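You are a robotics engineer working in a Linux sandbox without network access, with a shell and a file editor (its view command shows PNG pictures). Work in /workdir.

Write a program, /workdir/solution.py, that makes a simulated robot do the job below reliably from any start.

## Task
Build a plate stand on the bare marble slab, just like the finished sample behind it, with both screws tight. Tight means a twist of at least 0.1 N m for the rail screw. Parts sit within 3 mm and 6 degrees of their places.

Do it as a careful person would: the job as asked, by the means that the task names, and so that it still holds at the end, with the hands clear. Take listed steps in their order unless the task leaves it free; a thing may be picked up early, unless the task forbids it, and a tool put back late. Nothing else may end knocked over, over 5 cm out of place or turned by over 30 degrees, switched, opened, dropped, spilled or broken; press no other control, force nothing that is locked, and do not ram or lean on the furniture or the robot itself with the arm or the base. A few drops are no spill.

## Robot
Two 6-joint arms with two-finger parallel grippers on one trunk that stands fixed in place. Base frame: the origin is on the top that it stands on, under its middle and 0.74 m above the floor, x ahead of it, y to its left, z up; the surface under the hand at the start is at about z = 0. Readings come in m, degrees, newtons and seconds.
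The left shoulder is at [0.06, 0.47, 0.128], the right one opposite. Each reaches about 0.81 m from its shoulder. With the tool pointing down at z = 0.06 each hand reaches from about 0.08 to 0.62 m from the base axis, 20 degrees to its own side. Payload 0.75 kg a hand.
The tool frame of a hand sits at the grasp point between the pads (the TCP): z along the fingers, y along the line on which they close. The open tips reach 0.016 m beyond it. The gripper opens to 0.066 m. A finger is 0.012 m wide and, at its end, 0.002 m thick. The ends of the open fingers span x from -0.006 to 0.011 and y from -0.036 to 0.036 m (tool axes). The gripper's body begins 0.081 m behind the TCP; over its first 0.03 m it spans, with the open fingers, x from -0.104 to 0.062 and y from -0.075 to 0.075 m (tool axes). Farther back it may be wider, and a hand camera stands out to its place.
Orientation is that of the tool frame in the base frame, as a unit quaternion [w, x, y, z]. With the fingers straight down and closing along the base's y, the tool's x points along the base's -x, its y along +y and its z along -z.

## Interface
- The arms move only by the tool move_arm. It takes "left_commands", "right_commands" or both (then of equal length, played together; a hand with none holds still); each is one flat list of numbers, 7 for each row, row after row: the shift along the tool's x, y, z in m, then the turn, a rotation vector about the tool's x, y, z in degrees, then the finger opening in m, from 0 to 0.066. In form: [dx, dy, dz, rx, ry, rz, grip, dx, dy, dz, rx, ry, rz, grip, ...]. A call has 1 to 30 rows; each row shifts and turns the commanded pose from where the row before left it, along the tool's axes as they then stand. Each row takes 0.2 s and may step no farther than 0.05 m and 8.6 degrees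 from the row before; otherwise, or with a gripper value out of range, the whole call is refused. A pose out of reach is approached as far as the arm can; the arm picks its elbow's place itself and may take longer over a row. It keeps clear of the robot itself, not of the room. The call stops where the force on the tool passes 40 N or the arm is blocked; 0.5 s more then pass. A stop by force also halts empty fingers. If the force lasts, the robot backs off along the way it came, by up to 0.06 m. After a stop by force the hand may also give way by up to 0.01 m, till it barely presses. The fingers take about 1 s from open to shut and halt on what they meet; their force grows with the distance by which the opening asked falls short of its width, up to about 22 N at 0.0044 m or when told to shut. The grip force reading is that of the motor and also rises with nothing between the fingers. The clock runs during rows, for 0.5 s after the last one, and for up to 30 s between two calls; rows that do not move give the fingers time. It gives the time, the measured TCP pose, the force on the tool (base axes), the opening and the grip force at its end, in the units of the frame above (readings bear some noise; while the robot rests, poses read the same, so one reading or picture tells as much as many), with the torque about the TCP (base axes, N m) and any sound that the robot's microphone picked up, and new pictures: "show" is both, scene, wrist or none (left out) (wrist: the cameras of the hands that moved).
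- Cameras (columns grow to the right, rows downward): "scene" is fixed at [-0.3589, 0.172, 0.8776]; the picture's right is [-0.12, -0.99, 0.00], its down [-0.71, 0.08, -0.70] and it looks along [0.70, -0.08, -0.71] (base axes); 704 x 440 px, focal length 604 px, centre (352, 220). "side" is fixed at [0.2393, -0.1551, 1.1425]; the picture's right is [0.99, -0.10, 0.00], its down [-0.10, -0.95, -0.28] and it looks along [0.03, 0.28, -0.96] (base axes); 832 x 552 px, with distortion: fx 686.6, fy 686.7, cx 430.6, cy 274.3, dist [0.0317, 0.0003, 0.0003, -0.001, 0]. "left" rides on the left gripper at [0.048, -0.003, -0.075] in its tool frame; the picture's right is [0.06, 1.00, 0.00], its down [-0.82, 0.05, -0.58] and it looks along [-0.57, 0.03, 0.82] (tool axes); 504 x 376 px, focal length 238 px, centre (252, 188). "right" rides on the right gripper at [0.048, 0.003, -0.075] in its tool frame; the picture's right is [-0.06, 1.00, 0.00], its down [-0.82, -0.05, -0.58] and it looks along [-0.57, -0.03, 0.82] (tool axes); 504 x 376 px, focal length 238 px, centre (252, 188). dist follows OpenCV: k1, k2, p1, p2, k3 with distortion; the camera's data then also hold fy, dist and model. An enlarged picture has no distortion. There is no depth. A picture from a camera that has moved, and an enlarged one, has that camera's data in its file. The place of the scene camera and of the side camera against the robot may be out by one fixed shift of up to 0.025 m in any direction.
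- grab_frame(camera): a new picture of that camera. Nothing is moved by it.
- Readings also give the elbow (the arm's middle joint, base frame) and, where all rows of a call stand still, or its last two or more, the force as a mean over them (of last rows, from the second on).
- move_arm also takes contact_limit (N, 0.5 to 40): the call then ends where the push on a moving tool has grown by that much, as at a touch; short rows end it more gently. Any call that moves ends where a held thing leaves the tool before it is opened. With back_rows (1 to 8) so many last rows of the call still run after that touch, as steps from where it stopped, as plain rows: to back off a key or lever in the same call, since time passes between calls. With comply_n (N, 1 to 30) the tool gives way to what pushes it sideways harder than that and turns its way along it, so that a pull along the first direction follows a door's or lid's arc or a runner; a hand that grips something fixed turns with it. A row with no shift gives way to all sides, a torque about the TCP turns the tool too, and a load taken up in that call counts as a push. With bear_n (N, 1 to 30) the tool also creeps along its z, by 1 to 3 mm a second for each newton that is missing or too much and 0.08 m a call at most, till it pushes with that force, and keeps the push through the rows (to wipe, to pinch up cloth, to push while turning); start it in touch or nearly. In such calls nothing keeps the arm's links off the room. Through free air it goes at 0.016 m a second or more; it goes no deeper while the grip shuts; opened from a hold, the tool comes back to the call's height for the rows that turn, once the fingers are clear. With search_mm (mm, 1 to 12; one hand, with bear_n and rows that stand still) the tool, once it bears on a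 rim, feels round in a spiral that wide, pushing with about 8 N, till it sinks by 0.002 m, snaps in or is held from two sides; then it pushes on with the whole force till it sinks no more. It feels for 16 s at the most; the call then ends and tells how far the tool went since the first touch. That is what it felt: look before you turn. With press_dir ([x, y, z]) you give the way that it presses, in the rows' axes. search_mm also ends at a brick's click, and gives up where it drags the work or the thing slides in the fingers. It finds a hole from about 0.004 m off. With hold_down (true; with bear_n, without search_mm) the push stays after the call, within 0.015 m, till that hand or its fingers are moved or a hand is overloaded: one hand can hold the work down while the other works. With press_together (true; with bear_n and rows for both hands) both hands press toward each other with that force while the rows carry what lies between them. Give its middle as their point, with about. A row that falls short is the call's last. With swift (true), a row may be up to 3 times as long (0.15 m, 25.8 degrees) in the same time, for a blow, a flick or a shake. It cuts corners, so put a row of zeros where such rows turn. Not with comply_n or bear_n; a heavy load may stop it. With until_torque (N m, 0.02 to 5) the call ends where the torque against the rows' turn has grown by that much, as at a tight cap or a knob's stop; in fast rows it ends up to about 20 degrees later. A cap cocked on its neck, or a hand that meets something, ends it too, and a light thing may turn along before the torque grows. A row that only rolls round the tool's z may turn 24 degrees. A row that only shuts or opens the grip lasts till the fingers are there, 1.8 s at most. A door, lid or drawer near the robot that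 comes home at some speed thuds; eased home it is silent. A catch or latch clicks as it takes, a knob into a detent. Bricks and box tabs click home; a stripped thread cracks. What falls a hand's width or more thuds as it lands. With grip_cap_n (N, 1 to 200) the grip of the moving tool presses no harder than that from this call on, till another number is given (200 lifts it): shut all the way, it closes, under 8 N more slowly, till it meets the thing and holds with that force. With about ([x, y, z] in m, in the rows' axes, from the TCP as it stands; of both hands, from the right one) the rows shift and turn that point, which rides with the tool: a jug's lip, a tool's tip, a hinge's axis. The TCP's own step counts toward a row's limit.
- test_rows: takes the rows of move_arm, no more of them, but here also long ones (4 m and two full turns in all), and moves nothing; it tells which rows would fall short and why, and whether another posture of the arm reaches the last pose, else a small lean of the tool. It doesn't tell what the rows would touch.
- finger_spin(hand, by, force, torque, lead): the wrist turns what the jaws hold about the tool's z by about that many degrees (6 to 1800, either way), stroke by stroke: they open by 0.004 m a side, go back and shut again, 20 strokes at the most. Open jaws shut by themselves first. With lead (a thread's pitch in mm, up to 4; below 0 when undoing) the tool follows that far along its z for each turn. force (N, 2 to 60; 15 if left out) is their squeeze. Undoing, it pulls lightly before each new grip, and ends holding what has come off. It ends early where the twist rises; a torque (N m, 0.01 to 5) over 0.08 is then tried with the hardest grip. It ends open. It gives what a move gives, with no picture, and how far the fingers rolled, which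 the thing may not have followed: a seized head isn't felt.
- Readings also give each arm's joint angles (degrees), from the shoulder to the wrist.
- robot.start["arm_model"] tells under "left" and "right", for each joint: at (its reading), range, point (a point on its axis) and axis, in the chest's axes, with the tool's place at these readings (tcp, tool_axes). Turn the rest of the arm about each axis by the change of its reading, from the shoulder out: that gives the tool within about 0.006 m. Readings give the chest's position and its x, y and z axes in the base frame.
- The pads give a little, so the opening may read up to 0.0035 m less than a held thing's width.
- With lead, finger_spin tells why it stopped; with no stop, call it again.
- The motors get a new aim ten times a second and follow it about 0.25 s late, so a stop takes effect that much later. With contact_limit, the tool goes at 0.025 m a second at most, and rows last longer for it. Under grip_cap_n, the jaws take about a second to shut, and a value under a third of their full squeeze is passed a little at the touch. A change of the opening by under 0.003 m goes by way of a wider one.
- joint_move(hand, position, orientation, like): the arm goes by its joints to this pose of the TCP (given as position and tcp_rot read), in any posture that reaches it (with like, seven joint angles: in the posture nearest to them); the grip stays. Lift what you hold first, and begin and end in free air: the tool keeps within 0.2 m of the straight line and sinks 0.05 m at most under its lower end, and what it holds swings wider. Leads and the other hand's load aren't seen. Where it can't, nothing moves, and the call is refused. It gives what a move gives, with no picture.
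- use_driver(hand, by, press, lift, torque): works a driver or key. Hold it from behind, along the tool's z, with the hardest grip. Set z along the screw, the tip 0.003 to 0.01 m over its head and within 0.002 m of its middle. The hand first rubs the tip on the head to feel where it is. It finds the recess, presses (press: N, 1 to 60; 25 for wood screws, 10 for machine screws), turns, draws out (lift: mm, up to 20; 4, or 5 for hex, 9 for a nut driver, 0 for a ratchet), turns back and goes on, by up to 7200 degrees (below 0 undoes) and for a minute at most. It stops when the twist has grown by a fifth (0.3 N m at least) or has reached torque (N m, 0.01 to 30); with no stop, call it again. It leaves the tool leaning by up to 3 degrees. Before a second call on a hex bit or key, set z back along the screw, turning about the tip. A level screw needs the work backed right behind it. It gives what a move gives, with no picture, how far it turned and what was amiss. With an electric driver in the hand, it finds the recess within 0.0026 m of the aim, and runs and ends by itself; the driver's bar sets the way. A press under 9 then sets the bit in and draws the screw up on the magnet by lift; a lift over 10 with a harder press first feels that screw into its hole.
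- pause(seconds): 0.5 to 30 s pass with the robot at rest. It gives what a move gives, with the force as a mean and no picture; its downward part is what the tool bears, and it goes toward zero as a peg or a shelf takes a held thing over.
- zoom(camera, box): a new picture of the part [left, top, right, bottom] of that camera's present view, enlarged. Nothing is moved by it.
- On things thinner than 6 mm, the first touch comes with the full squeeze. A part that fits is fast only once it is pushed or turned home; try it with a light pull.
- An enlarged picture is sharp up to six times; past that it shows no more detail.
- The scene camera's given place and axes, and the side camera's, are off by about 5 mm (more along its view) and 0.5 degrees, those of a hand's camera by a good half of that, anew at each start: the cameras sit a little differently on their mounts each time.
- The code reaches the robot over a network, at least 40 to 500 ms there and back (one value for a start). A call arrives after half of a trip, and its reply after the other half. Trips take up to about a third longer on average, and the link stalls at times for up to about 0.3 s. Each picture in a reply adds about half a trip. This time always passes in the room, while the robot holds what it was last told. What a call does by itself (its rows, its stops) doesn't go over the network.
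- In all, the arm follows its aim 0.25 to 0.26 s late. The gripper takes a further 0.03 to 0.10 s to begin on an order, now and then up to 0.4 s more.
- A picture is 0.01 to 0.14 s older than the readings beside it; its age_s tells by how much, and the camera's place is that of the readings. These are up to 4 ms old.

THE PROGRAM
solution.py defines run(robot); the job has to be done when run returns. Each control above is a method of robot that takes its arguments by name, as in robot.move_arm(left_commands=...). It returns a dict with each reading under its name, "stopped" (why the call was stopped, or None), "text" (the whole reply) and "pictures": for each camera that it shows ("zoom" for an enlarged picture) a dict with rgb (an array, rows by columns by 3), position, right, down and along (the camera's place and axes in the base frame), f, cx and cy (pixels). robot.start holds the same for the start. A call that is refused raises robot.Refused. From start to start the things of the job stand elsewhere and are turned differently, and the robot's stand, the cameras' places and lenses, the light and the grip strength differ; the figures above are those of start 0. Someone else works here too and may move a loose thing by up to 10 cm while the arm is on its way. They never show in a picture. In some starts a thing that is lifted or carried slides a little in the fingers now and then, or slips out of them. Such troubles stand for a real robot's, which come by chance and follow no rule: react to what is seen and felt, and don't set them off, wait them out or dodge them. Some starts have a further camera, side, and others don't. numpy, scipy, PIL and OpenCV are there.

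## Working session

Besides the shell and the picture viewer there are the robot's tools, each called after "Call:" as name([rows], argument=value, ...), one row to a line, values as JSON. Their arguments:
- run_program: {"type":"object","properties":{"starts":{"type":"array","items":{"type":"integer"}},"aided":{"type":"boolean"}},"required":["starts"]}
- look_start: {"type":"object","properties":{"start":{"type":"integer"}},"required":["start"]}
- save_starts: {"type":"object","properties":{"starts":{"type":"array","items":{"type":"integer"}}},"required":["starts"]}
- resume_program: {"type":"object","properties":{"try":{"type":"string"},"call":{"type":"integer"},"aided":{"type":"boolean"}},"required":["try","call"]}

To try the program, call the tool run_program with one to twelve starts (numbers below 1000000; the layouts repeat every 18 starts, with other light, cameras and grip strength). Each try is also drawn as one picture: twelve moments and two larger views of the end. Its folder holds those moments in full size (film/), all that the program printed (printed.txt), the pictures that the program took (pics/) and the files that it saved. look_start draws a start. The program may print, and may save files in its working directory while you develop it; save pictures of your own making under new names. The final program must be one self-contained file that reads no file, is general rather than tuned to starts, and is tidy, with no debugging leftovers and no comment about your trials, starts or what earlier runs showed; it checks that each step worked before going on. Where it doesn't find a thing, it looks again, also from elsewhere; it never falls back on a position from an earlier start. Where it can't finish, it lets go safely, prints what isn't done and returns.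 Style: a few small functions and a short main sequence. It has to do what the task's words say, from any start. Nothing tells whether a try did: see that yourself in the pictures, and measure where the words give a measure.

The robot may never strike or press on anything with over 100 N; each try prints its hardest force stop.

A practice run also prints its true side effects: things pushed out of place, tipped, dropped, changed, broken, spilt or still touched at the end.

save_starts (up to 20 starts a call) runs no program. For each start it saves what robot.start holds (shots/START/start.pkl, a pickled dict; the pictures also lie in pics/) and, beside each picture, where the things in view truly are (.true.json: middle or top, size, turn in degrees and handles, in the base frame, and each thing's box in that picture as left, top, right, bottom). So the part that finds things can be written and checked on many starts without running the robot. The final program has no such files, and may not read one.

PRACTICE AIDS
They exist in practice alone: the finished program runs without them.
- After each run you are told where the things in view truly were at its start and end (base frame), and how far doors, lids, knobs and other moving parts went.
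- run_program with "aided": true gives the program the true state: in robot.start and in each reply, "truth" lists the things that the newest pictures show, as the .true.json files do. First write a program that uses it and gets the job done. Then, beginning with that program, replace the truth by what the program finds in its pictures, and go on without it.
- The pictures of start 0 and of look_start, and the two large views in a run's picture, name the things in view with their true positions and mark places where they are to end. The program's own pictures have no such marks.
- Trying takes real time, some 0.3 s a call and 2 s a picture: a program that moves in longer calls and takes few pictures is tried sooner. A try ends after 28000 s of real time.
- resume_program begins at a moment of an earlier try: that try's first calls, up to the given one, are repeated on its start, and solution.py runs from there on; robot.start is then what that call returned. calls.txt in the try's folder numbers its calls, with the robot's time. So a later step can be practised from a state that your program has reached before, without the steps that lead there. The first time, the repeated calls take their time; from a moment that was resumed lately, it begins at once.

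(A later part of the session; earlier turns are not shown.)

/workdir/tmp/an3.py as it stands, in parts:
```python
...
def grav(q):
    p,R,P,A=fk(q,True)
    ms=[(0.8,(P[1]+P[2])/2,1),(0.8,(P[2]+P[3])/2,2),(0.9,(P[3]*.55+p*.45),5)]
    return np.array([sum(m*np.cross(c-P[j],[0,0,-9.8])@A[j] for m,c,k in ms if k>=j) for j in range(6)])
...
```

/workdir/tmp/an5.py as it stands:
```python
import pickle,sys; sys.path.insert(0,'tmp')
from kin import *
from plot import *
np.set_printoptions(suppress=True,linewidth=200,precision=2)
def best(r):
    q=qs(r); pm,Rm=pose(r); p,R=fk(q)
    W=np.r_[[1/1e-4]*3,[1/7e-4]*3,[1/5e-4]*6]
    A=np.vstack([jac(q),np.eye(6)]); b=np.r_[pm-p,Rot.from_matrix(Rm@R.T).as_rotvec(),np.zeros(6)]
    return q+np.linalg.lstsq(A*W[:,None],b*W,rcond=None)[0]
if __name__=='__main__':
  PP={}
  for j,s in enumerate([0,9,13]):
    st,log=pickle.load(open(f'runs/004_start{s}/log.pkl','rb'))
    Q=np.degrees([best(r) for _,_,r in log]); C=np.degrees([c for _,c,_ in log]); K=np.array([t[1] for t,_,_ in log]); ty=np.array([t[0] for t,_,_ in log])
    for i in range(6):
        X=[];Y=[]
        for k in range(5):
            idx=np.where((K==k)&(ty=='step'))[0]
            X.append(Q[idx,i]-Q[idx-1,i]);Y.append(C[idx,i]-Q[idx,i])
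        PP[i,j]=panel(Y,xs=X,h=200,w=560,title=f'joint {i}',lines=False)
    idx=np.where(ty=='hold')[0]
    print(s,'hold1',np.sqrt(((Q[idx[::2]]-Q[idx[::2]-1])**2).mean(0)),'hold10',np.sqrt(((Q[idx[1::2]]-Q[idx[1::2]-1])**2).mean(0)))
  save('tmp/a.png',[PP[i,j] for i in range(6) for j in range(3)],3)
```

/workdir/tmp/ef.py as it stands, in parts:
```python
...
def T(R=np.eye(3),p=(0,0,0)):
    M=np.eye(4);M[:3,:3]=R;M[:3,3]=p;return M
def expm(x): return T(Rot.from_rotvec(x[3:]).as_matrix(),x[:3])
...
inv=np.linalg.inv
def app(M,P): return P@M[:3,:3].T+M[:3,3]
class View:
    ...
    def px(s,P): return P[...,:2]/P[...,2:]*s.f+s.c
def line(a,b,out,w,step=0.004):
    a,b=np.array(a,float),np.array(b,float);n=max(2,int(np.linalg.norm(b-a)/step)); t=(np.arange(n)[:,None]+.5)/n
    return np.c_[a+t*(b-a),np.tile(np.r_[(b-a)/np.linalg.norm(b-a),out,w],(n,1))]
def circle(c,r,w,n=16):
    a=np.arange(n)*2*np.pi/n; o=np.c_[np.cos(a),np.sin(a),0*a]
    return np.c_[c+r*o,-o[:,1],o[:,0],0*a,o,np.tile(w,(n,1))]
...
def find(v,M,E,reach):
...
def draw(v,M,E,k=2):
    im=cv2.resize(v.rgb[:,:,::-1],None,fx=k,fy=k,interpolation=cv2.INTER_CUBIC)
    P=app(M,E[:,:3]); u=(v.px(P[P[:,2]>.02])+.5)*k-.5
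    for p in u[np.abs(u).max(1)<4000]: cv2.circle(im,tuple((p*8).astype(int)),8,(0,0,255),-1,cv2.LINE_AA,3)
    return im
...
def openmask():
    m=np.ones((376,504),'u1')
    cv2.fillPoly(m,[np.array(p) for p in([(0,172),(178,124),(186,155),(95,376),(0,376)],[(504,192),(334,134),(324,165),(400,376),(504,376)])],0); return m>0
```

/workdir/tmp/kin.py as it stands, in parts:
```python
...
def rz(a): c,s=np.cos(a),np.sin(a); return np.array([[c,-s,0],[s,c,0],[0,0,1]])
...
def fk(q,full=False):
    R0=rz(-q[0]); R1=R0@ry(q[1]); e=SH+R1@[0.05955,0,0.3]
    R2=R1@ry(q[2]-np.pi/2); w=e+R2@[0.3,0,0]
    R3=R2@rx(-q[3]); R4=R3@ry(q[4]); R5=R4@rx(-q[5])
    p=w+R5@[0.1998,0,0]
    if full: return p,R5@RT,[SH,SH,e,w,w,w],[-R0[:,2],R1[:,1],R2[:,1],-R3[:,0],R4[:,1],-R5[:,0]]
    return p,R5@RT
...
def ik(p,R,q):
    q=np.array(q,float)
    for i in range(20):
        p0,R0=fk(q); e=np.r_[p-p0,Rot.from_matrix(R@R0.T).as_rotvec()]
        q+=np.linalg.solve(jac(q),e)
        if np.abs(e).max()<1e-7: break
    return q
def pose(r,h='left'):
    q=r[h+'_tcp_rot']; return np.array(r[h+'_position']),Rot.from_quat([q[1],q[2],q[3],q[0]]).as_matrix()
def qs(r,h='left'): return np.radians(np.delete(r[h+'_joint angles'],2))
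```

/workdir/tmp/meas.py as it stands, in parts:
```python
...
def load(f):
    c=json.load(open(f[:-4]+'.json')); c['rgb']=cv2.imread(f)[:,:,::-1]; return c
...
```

View /workdir/tmp/b.png

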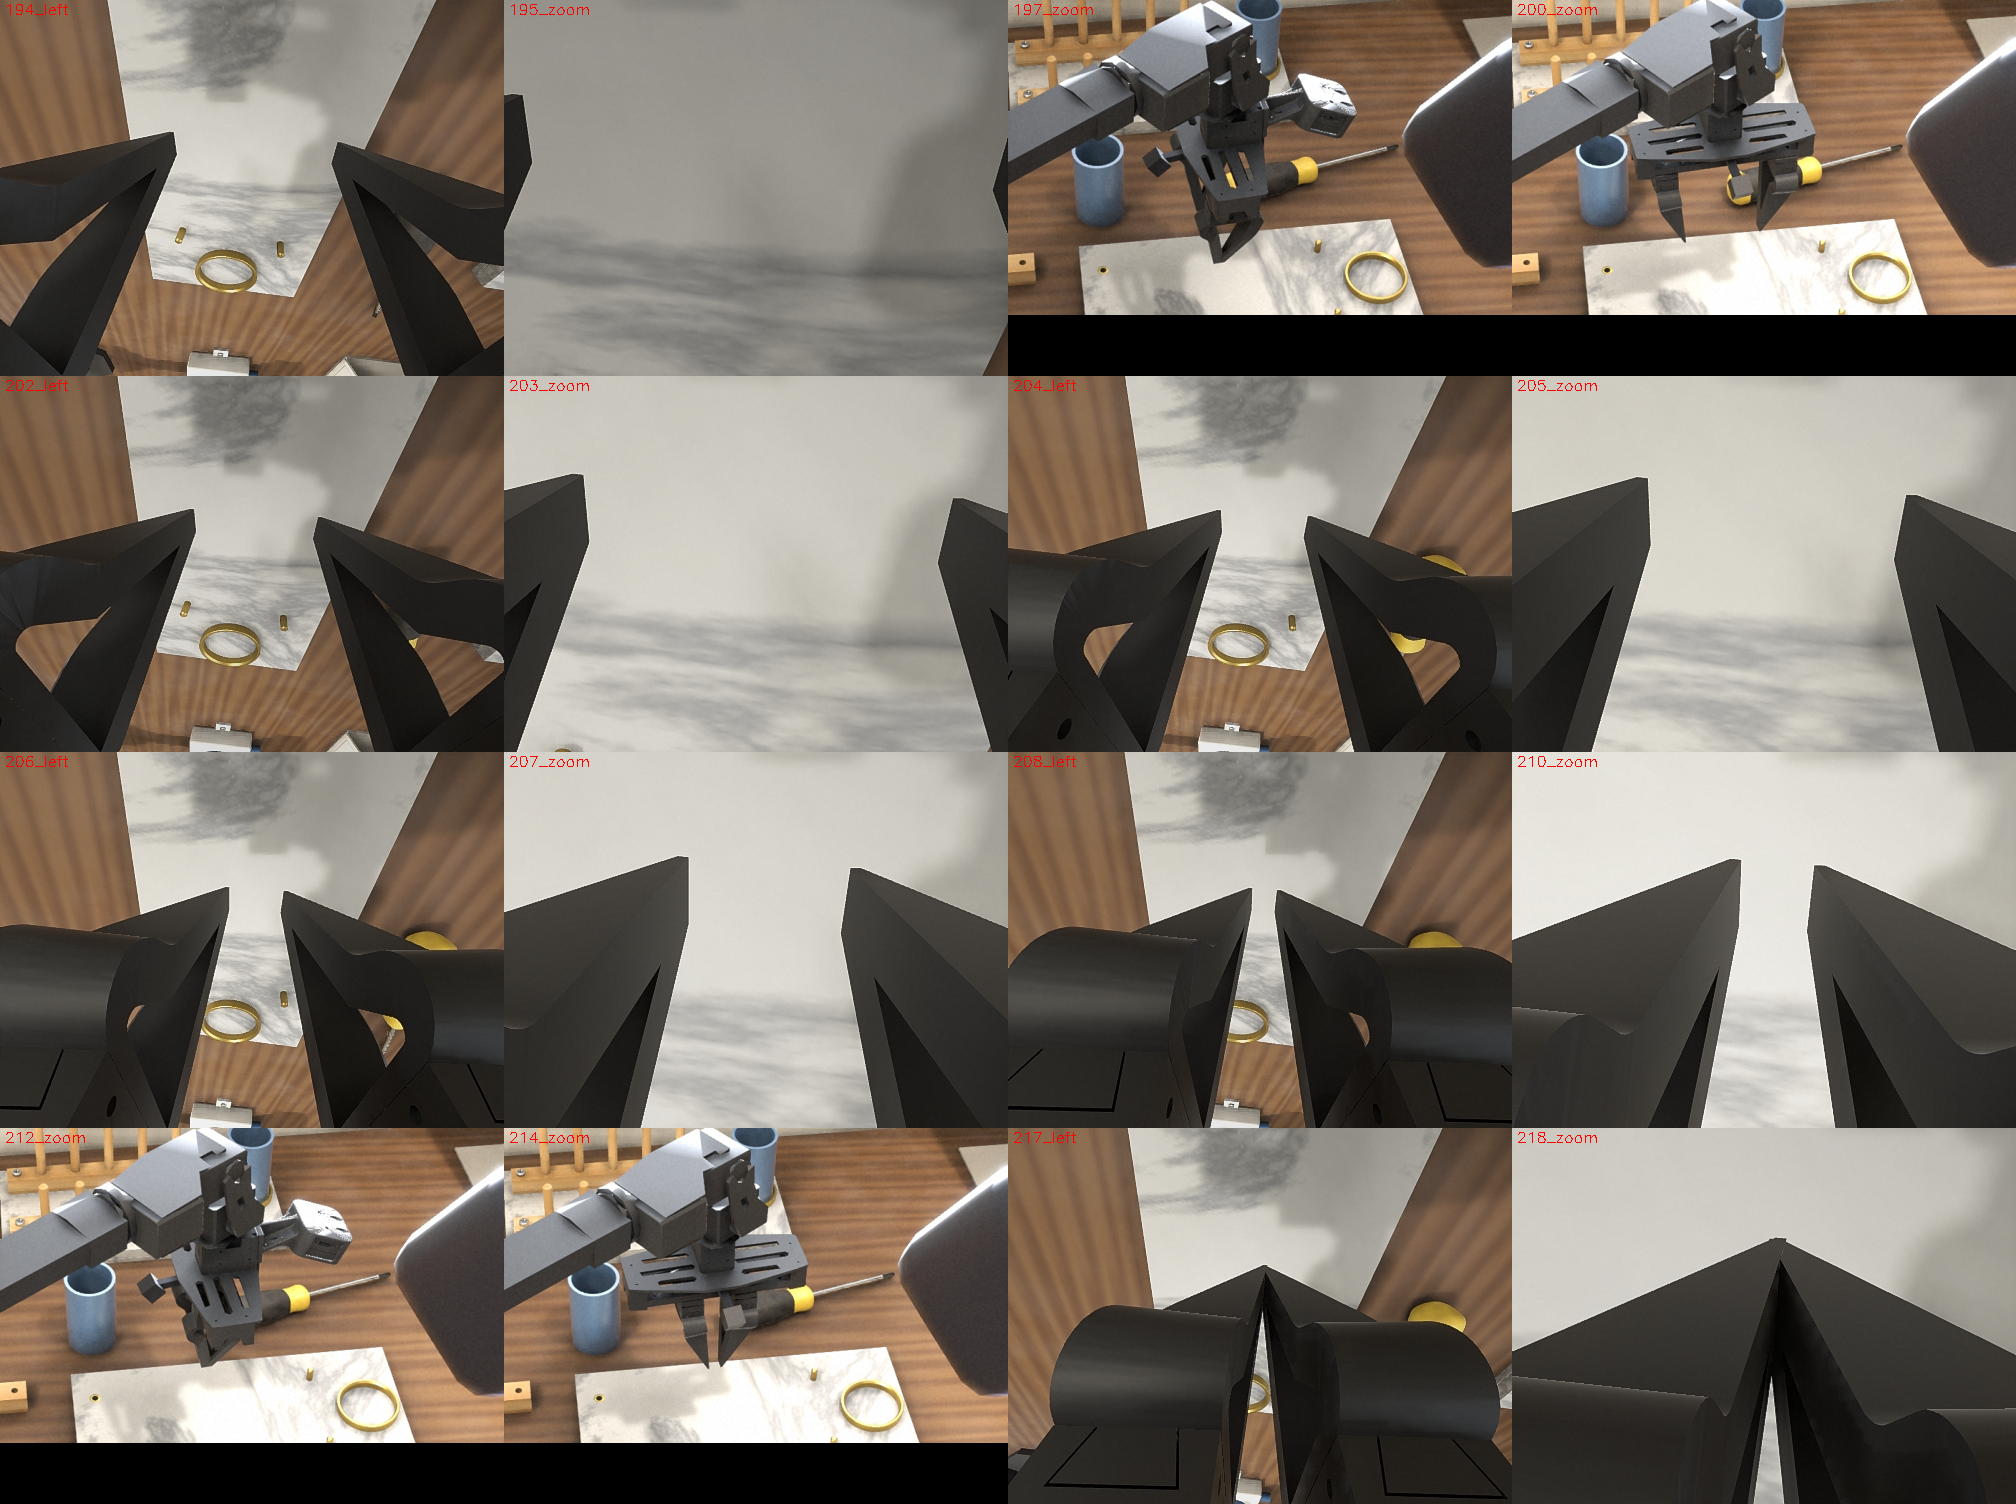

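```bash
cd /workdir; cat > tmp/an7.py <<'E'
import pickle,sys; sys.path.insert(0,'tmp')
from kin import *
from an5 import best
st,log=pickle.load(open(f'runs/005_start0/log.pkl','rb'))
pq=pc=None
for t,c,r in log:
    if 'left_position' not in r: continue
    q=np.degrees(best(r)); c=np.degrees(c)
    if t[0] in('servo','down') and (t[1],t[2]) in[(0,2),(0,3),(0,7),(1,2),(1,3)]: print(t,'dc',c-pc,'dq',q-pq,'c-q',c-q,r['left_ft_force'])
    pq,pc=q,c
E
python3 tmp/an7.py
```

```text
('servo', 0, 2, 0) dc [ 0.3  -1.82 -1.83 -0.    2.54  0.1 ] dq [ 0.01 -0.86 -1.34 -0.02  2.43  0.01] c-q [ 0.3  -1.84 -0.52 -0.01 -0.04  0.38] [1.3, 0.1, -4.2]
('servo', 0, 2, 1) dc [ 0.   0.   1.   0.  -0.6  0. ] dq [ 0.1  -0.22  0.48  0.03 -0.71  0.13] c-q [ 0.2  -1.62 -0.   -0.03  0.07  0.25] [6.0, -6.5, 1.3]
('servo', 0, 2, 2) dc [-0.2   0.68 -0.52 -0.    0.63 -0.25] dq [-0.01 -0.01 -0.01 -0.01  0.7  -0.  ] c-q [ 0.01 -0.93 -0.51 -0.02 -0.01  0.  ] [-3.0, 3.6, -2.6]
('servo', 0, 2, 3) dc [-0.01 -0.01 -0.01  0.02 -0.58 -0.  ] dq [-0.01 -0.02 -0.02  0.01 -0.41 -0.  ] c-q [ 0.01 -0.92 -0.5  -0.01 -0.18  0.  ] [-0.4, 0.3, -1.6]
('servo', 0, 2, 4) dc [-0.01 -0.02 -0.02  0.02  0.63 -0.  ] dq [ 0.01  0.02 -0.06 -0.03  0.13  0.  ] c-q [-0.01 -0.96 -0.46  0.04  0.32 -0.  ] [0.7, -0.4, -1.2]
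('down', 0, 2, 0) dc [ 0.02  0.88  0.83 -0.04 -1.04  0.26] dq [ 0.02 -0.01  0.4   0.01 -0.61 -0.05] c-q [ 0.   -0.07 -0.03 -0.02 -0.1   0.31] [0.4, -0.8, 2.1]
('down', 0, 2, 1) dc [ 0.    0.08  0.27  0.   -0.35 -0.  ] dq [-0.01  0.15  0.38 -0.04 -0.43 -0.  ] c-q [ 0.01 -0.14 -0.14  0.02 -0.03  0.31] [1.0, -1.9, 3.0]
('down', 0, 2, 2) dc [ 0.    0.09  0.27  0.   -0.35  0.  ] dq [-0.    0.25  0.14  0.03 -0.47 -0.  ] c-q [ 0.01 -0.31 -0.01 -0.01  0.09  0.31] [0.4, -0.4, 3.5]
('down', 0, 2, 3) dc [ 0.   -0.63  0.26  0.   -0.05  0.  ] dq [ 0.01  0.02 -0.04  0.02  0.26  0.  ] c-q [-0.   -0.96  0.29 -0.03 -0.22  0.31] [-1.3, 1.5, 0.1]
('down', 0, 2, 4) dc [-0.    0.81  0.26  0.   -0.65  0.  ] dq [-0.03  0.22  0.32 -0.02 -0.86 -0.01] c-q [ 0.03 -0.36  0.23 -0.   -0.02  0.32] [1.1, -0.6, 2.5]
('servo', 0, 3, 0) dc [ 1.4  -4.6   2.73 -0.    1.1   1.2 ] dq [ 1.2  -3.41  2.71 -0.04  1.17  0.95] c-q [ 0.23 -1.56  0.24  0.03 -0.09  0.57] [4.4, -7.3, 0.2]
('servo', 0, 3, 1) dc [-0.2  0.7  0.  -0.  -0.6  0. ] dq [-0.02 -0.1   0.26  0.03 -0.39  0.3 ] c-q [ 0.05 -0.76 -0.02  0.01 -0.3   0.27] [2.3, -2.4, 1.5]
('servo', 0, 3, 2) dc [-0.05 -0.14 -0.51  0.28  0.33 -0.27] dq [-0.01 -0.02  0.03  0.03 -0.09 -0.01] c-q [ 0.01 -0.87 -0.55  0.26  0.12  0.01] [0.2, 0.1, -0.1]
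('servo', 0, 3, 3) dc [-0.01 -0.02  0.03  0.02  0.26 -0.01] dq [ 0.03  0.03 -0.1   0.1   0.29  0.12] c-q [-0.03 -0.93 -0.42  0.17  0.09 -0.12] [-1.8, 2.9, -2.6]
('servo', 0, 3, 4) dc [ 0.03  0.03 -0.1  -0.45 -0.48  0.12] dq [-0.01 -0.02 -0.03 -0.34 -0.01 -0.03] c-q [ 0.01 -0.88 -0.49  0.06 -0.37  0.03] [-0.7, 1.7, -1.5]
('down', 0, 3, 0) dc [ 0.02  0.91  0.84  0.36 -0.47 -0.03] dq [ 0.    0.16  0.31  0.22 -0.55 -0.08] c-q [ 0.03 -0.13  0.04  0.2  -0.29  0.09] [0.4, -0.6, 3.4]
('down', 0, 3, 1) dc [ 0.    0.09  0.27 -0.2  -0.36  0.18] dq [-0.    0.15  0.33  0.   -0.43 -0.  ] c-q [ 0.03 -0.19 -0.02  0.   -0.22  0.27] [0.9, -1.8, 3.1]
('down', 0, 3, 2) dc [ 0.    0.09  0.26  0.   -0.36  0.  ] dq [-0.04  0.17  0.23  0.   -0.42 -0.13] c-q [ 0.07 -0.27  0.01 -0.   -0.15  0.4 ] [0.4, -1.1, 2.7]
('down', 0, 3, 3) dc [ 0.2  -0.6   0.26  0.   -0.35  0.  ] dq [-0.02 -0.01  0.52  0.03 -0.49 -0.01] c-q [ 0.3  -0.86 -0.25 -0.03 -0.01  0.41] [3.7, -4.5, 2.1]
('down', 0, 3, 4) dc [ 0.    0.79 -0.24 -0.   -0.35 -0.  ] dq [-0.    0.24  0.02 -0.01 -0.5   0.  ] c-q [ 0.3  -0.31 -0.52 -0.02  0.14  0.41] [-2.6, 4.5, -1.0]
('servo', 0, 7, 0) dc [-0.92 -2.52 -2.27  0.    2.97 -0.88] dq [-0.53 -1.04 -1.39 -0.04  2.71 -0.63] c-q [-0.1  -1.58 -0.91  0.02  0.32  0.21] [-0.1, -1.1, -4.8]
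('servo', 0, 7, 1) dc [ 0.4   0.71  1.    0.   -0.3   0.36] dq [-0.02  0.   -0.11  0.21  0.16 -0.09] c-q [ 0.32 -0.87  0.2  -0.19 -0.13  0.66] [-0.3, 1.2, 0.0]
('servo', 0, 7, 2) dc [-0.32 -0.04 -0.73  0.21  0.59 -0.66] dq [-0.15 -0.02 -0.12  0.03  0.49 -0.21] c-q [ 0.15 -0.9  -0.4  -0.01 -0.04  0.21] [-3.8, 3.5, -3.1]
('servo', 0, 7, 3) dc [-0.15 -0.02 -0.12  0.46 -0.45 -0.21] dq [-0.22 -0.02 -0.36  0.51 -0.23 -0.46] c-q [ 0.22 -0.9  -0.16 -0.06 -0.25  0.46] [-0.2, -1.5, -0.8]
('servo', 0, 7, 4) dc [-0.22 -0.02 -0.36  0.37  1.05 -0.46] dq [-0.2  -0.01 -0.04  0.18  0.63 -0.33] c-q [ 0.2  -0.91 -0.49  0.12  0.17  0.33] [-2.9, 2.7, -3.7]
('down', 0, 7, 0) dc [ 0.69  0.86  1.5  -1.23 -1.84  1.34] dq [ 0.41  0.24  0.66 -1.08 -1.36  1.15] c-q [ 0.48 -0.28  0.35 -0.03 -0.31  0.51] [0.1, -1.3, 3.6]
('down', 0, 7, 1) dc [ 0.   -0.63  0.28  0.4  -0.36  0.  ] dq [ 0.07  0.07  0.08  0.18 -0.2   0.15] c-q [ 0.4  -0.99  0.55  0.19 -0.47  0.37] [2.4, -3.5, 2.2]
('down', 0, 7, 2) dc [-0.    0.08  0.28 -0.2  -0.36 -0.  ] dq [ 0.01 -0.01  0.39  0.   -0.39  0.  ] c-q [ 0.4  -0.9   0.43 -0.01 -0.44  0.37] [2.0, -2.7, 2.8]
('down', 0, 7, 3) dc [ 0.    0.79  0.27 -0.   -0.36  0.  ] dq [-0.01  0.    0.88 -0.   -1.01  0.12] c-q [ 0.41 -0.11 -0.17 -0.01  0.22  0.25] [2.1, -1.4, 2.9]
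('down', 0, 7, 4) dc [0.   0.08 0.27 0.   0.24 0.  ] dq [ 0.12  0.22  0.07  0.02  0.14 -0.01] c-q [ 0.29 -0.24  0.03 -0.03  0.33  0.26] [-0.6, 0.0, 1.6]
('servo', 1, 2, 0) dc [-0.77  2.84 -3.34  0.3   1.99 -0.42] dq [-0.39  0.9  -2.11  0.33  1.47 -0.06] c-q [-0.11 -0.56 -0.11  0.03 -0.29  0.06] [-6.9, 12.1, -3.2]
('servo', 1, 2, 1) dc [ 0.4  -1.87  1.   -0.4  -0.6   0.18] dq [ 0.02  0.02 -0.21 -0.31 -0.01  0.07] c-q [ 0.28 -2.45  1.1  -0.06 -0.88  0.17] [5.0, -5.4, -1.1]
('servo', 1, 2, 2) dc [-0.28  1.15 -1.68  0.56  1.74 -0.17] dq [-0.   -0.03 -0.5   0.42  0.9   0.  ] c-q [ 0.   -1.28 -0.08  0.08 -0.04 -0.  ] [-3.5, 4.1, -2.7]
('servo', 1, 2, 3) dc [-0.   -0.03 -0.5  -0.41  0.48  0.  ] dq [-0.02 -0.01 -1.46 -0.02  1.45 -0.03] c-q [ 0.02 -1.3   0.88 -0.31 -1.01  0.03] [-6.9, 9.4, -3.7]
('servo', 1, 2, 4) dc [-0.02 -0.01 -1.46 -0.01  1.37 -0.03] dq [ 0.02  0.01 -0.94 -0.5   0.86  0.03] c-q [-0.02 -1.31  0.36  0.17 -0.51 -0.03] [-3.5, 6.8, -2.6]
('down', 1, 2, 0) dc [ 0.3  -1.12  4.02  0.29 -3.97 -0.03] dq [-0.02 -0.01  3.63  0.39 -3.68 -0.15] c-q [ 0.3  -2.42  0.75  0.07 -0.8   0.09] [9.9, -15.0, 2.0]
('down', 1, 2, 1) dc [-0.    0.    0.38 -0.38 -0.38 -0.05] dq [ 0.   -0.05  0.58  0.1  -0.62 -0.16] c-q [ 0.3  -2.36  0.55 -0.41 -0.55  0.2 ] [9.3, -13.9, 1.9]
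('down', 1, 2, 2) dc [ 0.    0.01  0.37  0.02 -0.37  0.13] dq [ 0.   -0.04  0.41  0.   -0.37 -0.01] c-q [ 0.29 -2.32  0.51 -0.39 -0.55  0.35] [11.1, -13.7, 2.5]
('down', 1, 2, 3) dc [ 0.    0.01  0.36  0.02 -0.37 -0.05] dq [ 0.01 -0.07  0.3   0.08 -0.22 -0.11] c-q [ 0.29 -2.24  0.57 -0.45 -0.7   0.41] [6.9, -10.1, 0.1]
('down', 1, 2, 4) dc [ 0.    0.95  0.36  0.02 -0.37 -0.05] dq [-0.   -0.03  0.08 -0.06 -0.23  0.  ] c-q [ 0.29 -1.26  0.85 -0.37 -0.84  0.36] [-1.5, 1.2, -0.1]
('servo', 1, 3, 0) dc [-1.47 -2.45 -0.29  0.78  2.54 -1.29] dq [-1.13 -1.31 -0.18  0.36  2.32 -1.1 ] c-q [-0.05 -2.41  0.75  0.05 -0.62  0.17] [9.0, -11.9, 2.0]
('servo', 1, 3, 1) dc [ 0.4   0.    0.   -0.4  -0.6   0.36] dq [ 0.04 -0.02 -0.41 -0.19  0.05  0.13] c-q [ 0.31 -2.39  1.15 -0.16 -1.26  0.4 ] [-1.2, 3.0, -2.9]
('servo', 1, 3, 2) dc [-0.31  1.1  -1.73  0.66  1.8  -0.4 ] dq [-0.02  0.01 -1.37  0.42  1.19  0.  ] c-q [ 0.02 -1.3   0.79  0.07 -0.65 -0.  ] [-7.1, 9.5, -2.9]
('servo', 1, 3, 3) dc [-0.02  0.01 -1.37 -0.42  1.3   0.  ] dq [ 0.01 -0.03 -0.95 -0.04  1.16 -0.04] c-q [-0.01 -1.26  0.37 -0.31 -0.5   0.04] [-5.8, 8.1, -3.3]
('servo', 1, 3, 4) dc [ 0.01 -0.03 -0.95 -0.06  0.88 -0.04] dq [-0.02  0.02 -1.14 -0.37  0.95  0.04] c-q [ 0.02 -1.31  0.56 -0.01 -0.58 -0.04] [-6.6, 8.5, -4.4]
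('down', 1, 3, 0) dc [ 0.32 -1.08  4.44  0.05 -4.36  0.38] dq [ 0.03  0.01  3.3   0.2  -3.7   0.21] c-q [ 0.31 -2.4   1.71 -0.16 -1.24  0.13] [8.0, -9.9, 2.3]
('down', 1, 3, 1) dc [-0.    0.    0.38 -0.18 -0.38 -0.41] dq [ 0.12 -0.03  0.56 -0.2  -0.43 -0.34] c-q [ 0.18 -2.37  1.53 -0.14 -1.19  0.06] [4.5, -6.9, 0.6]
('down', 1, 3, 2) dc [-0.2   0.01  0.37  0.22 -0.37  0.31] dq [-0.01 -0.06  1.33 -0.04 -1.1   0.29] c-q [-0.01 -2.3   0.57  0.12 -0.46  0.08] [8.5, -13.2, 1.7]
('down', 1, 3, 3) dc [ 0.    0.01  0.36  0.22 -0.37 -0.41] dq [-0.03 -0.    0.2   0.14 -0.21 -0.09] c-q [ 0.02 -2.29  0.73  0.2  -0.62 -0.24] [8.1, -12.0, 2.6]
('down', 1, 3, 4) dc [ 0.    0.01  0.36 -0.18 -0.37 -0.05] dq [-0.02 -0.03  0.08  0.07 -0.19 -0.09] c-q [ 0.04 -2.25  1.   -0.05 -0.8  -0.2 ] [7.5, -11.2, 1.5]
```

```bash
cd /workdir; cat > tmp/an8.py <<'E'
import pickle,sys; sys.path.insert(0,'tmp')
from kin import *
from ef import *
from an3 import grav
from scipy.optimize import least_squares
np.set_printoptions(suppress=True,linewidth=200,precision=2)
def model(g):
    ri,ro,xi,yi,yr,rr,rn,h,a,b,yp,rp,hp=g
    E=[line((-a,-b,.02),(a,-b,.02),(0,-1,0),(-1,0),.00401*a/.075),line((-a,b,.02),(a,b,.02),(0,1,0),(-1,0),.00401*a/.075),line((-a,-b,.02),(-a,b,.02),(-1,0,0),(-1,0),.00401*b/.155),line((a,-b,.02),(a,b,.02),(1,0,0),(-1,0),.00401*b/.155)]
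    E+=[circle((x,yi,.02),ri,(1,0)) for x in(-xi,xi)]+[circle((x,yi,.02),ro,(0,-1)) for x in(-xi,xi)]
    E+=[circle((0,yr,h),rr,(0,-1),32)[17:],circle((0,yr,h),rn,(0,1),32)[1:16],circle((0,yr,.02),rr,(0,-1),32)[1:16],circle((0,yr,.02),rn,(0,1),32)[17:]]
    return np.vstack(E),np.concatenate([[i]*len(e) for i,e in enumerate(E)])
g0=np.array([.003,.0048,.042,.134,-.12,.0305,.0275,.027,.075,.155,-.074,.003,.032])
out={}
for s in (0,5):
    D=pickle.load(open(f'tmp/pnp{s}.pkl','rb')); st=pickle.load(open(f'shots/{s}/start.pkl','rb'))
    X=np.array([inv(T(*pose(r)[::-1]))@C for r,C,*_ in D]); X0=T(Rot.from_matrix(X[:,:3,:3]).mean().as_matrix(),X[:,:3,3].mean(0)); print(X0.round(4).tolist())
    E,gid=model(g0); data=[]
    for r,C,M,H,med in D:
        v=View(r['pictures']['left'],openmask()); ok,U,n,b,vis=find(v,M,E,3); ok&=b>.06
        G=C@inv(X0); data.append((v,ok,U,n,ik(G[:3,3],G[:3,:3],qs(r))))
    sg=np.r_[[.05]*6,[.003]*3,[.005]*3,[1e-6]*3,[.001]*8,[1e-7]*5,.3,.01,[.003]*2,[1e-3]*3]
    def res(x,raw=False):
        E,_=model(g0+x[15:28]); o=[]
        for v,ok,U,n,q in data:
            C=T(*fk(q+x[:6]+np.r_[0,x[30:32],0,0,0]*grav(q))[::-1])@X0@expm(x[6:12]); M=inv(C)@T(rz(x[14]),[.35+x[12],x[13],0])
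            P=app(M,E[ok,:3]); u=P[:,:2]/P[:,2:]; u=u*(1+x[29]*.01+x[32]*(u**2).sum(1)[:,None]*.01)
            o.append(((u*v.f+v.c-U[ok])*n[ok]).sum(1)-x[28]*E[ok,9])
        return o if raw else np.r_[np.concatenate(o)/.3/3,x/sg]
    sg[12:15]=1e-4
    f=least_squares(res,np.zeros(len(sg)),x_scale=sg); f=least_squares(res,f.x,x_scale=sg,loss='cauchy',f_scale=1); x=f.x
    print('off',np.degrees(x[:6]),'mount',x[6:9]*1000,np.degrees(x[9:12]),'geom',(g0+x[15:28])*1000,'bias',x[28:30],'sag',np.degrees(x[30:32]))
    o=res(x,True); print('median abs per view',np.array([np.median(abs(a)) for a in o]))
    g=np.concatenate([gid[d[1]] for d in data]); a=np.concatenate(o); print('group median',np.array([np.median(a[g==i]) for i in range(gid.max()+1)]),np.array([np.median(abs(a[g==i])) for i in range(gid.max()+1)]))
    out[s]=(X0,x)
pickle.dump(out,open('tmp/cal.pkl','wb'))
E
python3 tmp/an8.py
```

```text
[[0.0596, -0.8166, -0.5741, 0.048], [0.9982, 0.049, 0.034, -0.0021], [0.0003, -0.5751, 0.8181, -0.076], [0.0, 0.0, 0.0, 1.0]]
off [-0.79  0.14 -0.25  2.65  1.46  3.66] mount [-1.7   0.73  0.81] [ 0.27 -0.07 -0.05] geom [   3.      5.26   42.13  133.94 -121.89   29.1    25.75   26.6    75.    155.    -74.      3.     32.  ] bias [ 0.08 -0.  ] sag [-0.03 -0.06]
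median abs per view [0.15 0.46 0.46 0.23 0.21 0.13 0.15 0.37 0.12 0.15 0.18 0.2  0.11 0.1  0.24 0.23 0.23 0.25 0.12 0.48 0.21 0.15 0.16 0.22 0.21 0.13 0.14 0.23 0.18 0.51]
group median [ 0.17  0.03 -0.04 -0.03  0.07 -0.03  0.05 -0.11 -0.08 -0.07  0.1  -0.01] [0.27 0.16 0.18 0.18 0.25 0.25 0.24 0.23 0.28 0.22 0.18 0.29]
[[0.0582, -0.816, -0.5751, 0.0477], [0.9983, 0.0475, 0.0336, -0.0021], [-0.0001, -0.576, 0.8174, -0.0758], [0.0, 0.0, 0.0, 1.0]]
off [-0.28  0.22 -0.47  0.46  0.28  2.13] mount [ 1.94 -2.95 -0.72] [-0.15  0.11  0.04] geom [   3.11    5.13   42.15  133.99 -122.97   29.53   25.76   25.86   75.    155.    -74.      3.     32.  ] bias [ 0.33 -0.  ] sag [-0.02  0.01]
median abs per view [0.22 0.2  0.25 0.13 0.2  0.2  0.12 0.21 0.18 0.19 0.13 0.16 0.23 0.1  0.17 0.27 0.2  0.19 0.41 0.48 0.19 0.16 0.21 0.23 0.28 0.28 0.34 0.19 0.17 0.25]
group median [ 0.06  0.03 -0.   -0.02  0.05 -0.01 -0.   -0.05 -0.04 -0.07  0.09 -0.06] [0.23 0.23 0.18 0.15 0.4  0.28 0.28 0.3  0.44 0.26 0.25 0.45]
```

```bash
cd /workdir; cat > tmp/an9.py <<'E'
import pickle,sys; sys.path.insert(0,'tmp')
from kin import *
from ef import *
from scipy.optimize import least_squares
np.set_printoptions(suppress=True,linewidth=200,precision=2)
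X0,x=pickle.load(open('tmp/cal.pkl','rb'))[0]; X=X0@expm(x[6:12])
st,log=pickle.load(open('runs/005_start0/log.pkl','rb'))
op={t[1]:r['left_opening'] for t,c,r in log if t[0]=='finger'}; print(op)
Z={t[1]:r['pictures']['zoom'] for t,c,r in log if t[0]=='zoom'}; N={t[1]:r['pictures']['left'] for t,c,r in log if t[0]=='finger'}
pts={'near':{.05:[(583,98.5),(953,122.5)],.035:[(1648-1512+504*0,478-376),(1906-1512,494-376)],.022:[(688.5-504,857-752),(851.5-504,868-752)],.01:[(1740.5-1512,860-752),(1814.5-1512,865-752)]},
 'far':{.05:[(589-504,542-376),(938.5-504,562-376)],.035:[(1650-1512,546-376),(1895-1512,560-376)],.022:[(688.5-504,924-752),(841-504,933-752)],.01:[(1738.5-1512,927-752),(1807-1512,932-752)]}}
pts['near'][.05]=[(583-504,98.5),(953-504,122.5)]
for k,d in pts.items():
    def res(p):
        o=[]
        for g,uv in d.items():
            v=View(Z[g])
            for s,u in zip((-1,1),uv): o+=list(v.px(app(inv(X),np.array([p[0],s*(op[g]/2+p[1])+p[3],p[2]])))-u)
        return o
    f=least_squares(res,[0,0,.016,0],x_scale=.001); print(k,f.x*1000,f.fun)
def model(p,g):
    E=[]
    for s in(-1,1):
        P=lambda i:np.array([p[i],s*(g/2+p[i+1]),p[i+2]])
        for a,b,o,n in[(P(0),P(3),(0,0,1),6),(P(3),P(6),(-1,0,0),30),(P(9),P(12),(1,0,0),30)]:
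            t=(np.arange(n)[:,None]+.5)/n*.84+.08
            E.append(np.c_[a+t*(b-a),np.tile(np.r_[(b-a)/np.linalg.norm(b-a),np.array(o),1,0],(n,1))])
    return np.vstack(E)
p0=np.array([.005,0,.016,-.005,0,.016,-.02,.002,-.024, .005,.002,.016,.016,.015,-.014])
ims=[]
for g in(.066,.035,.01):
    v=View(N[g]); ims.append(draw(v,inv(X),model(p0,op[g]),1.5))
cv2.imwrite('tmp/a.png',np.hstack(ims))
E
python3 tmp/an9.py
```

```text
{0.066: 0.0659, 0.05: 0.05, 0.035: 0.0351, 0.022: 0.0221, 0.01: 0.0101, 0: 0.0}
near [ 9.06 -0.07 14.5   0.24] [ 0.44  1.26  0.03 -1.62 -0.54  0.96  0.6  -0.23 -0.4   0.74 -0.61 -0.96  0.31  0.3   0.17 -0.48]
far [-0.63 -0.2  13.8   0.25] [-0.2   1.25 -0.03  0.16  0.04  0.13 -0.33 -0.64 -0.22  0.63  0.27 -0.1   0.28 -0.07  0.19 -1.37]
```

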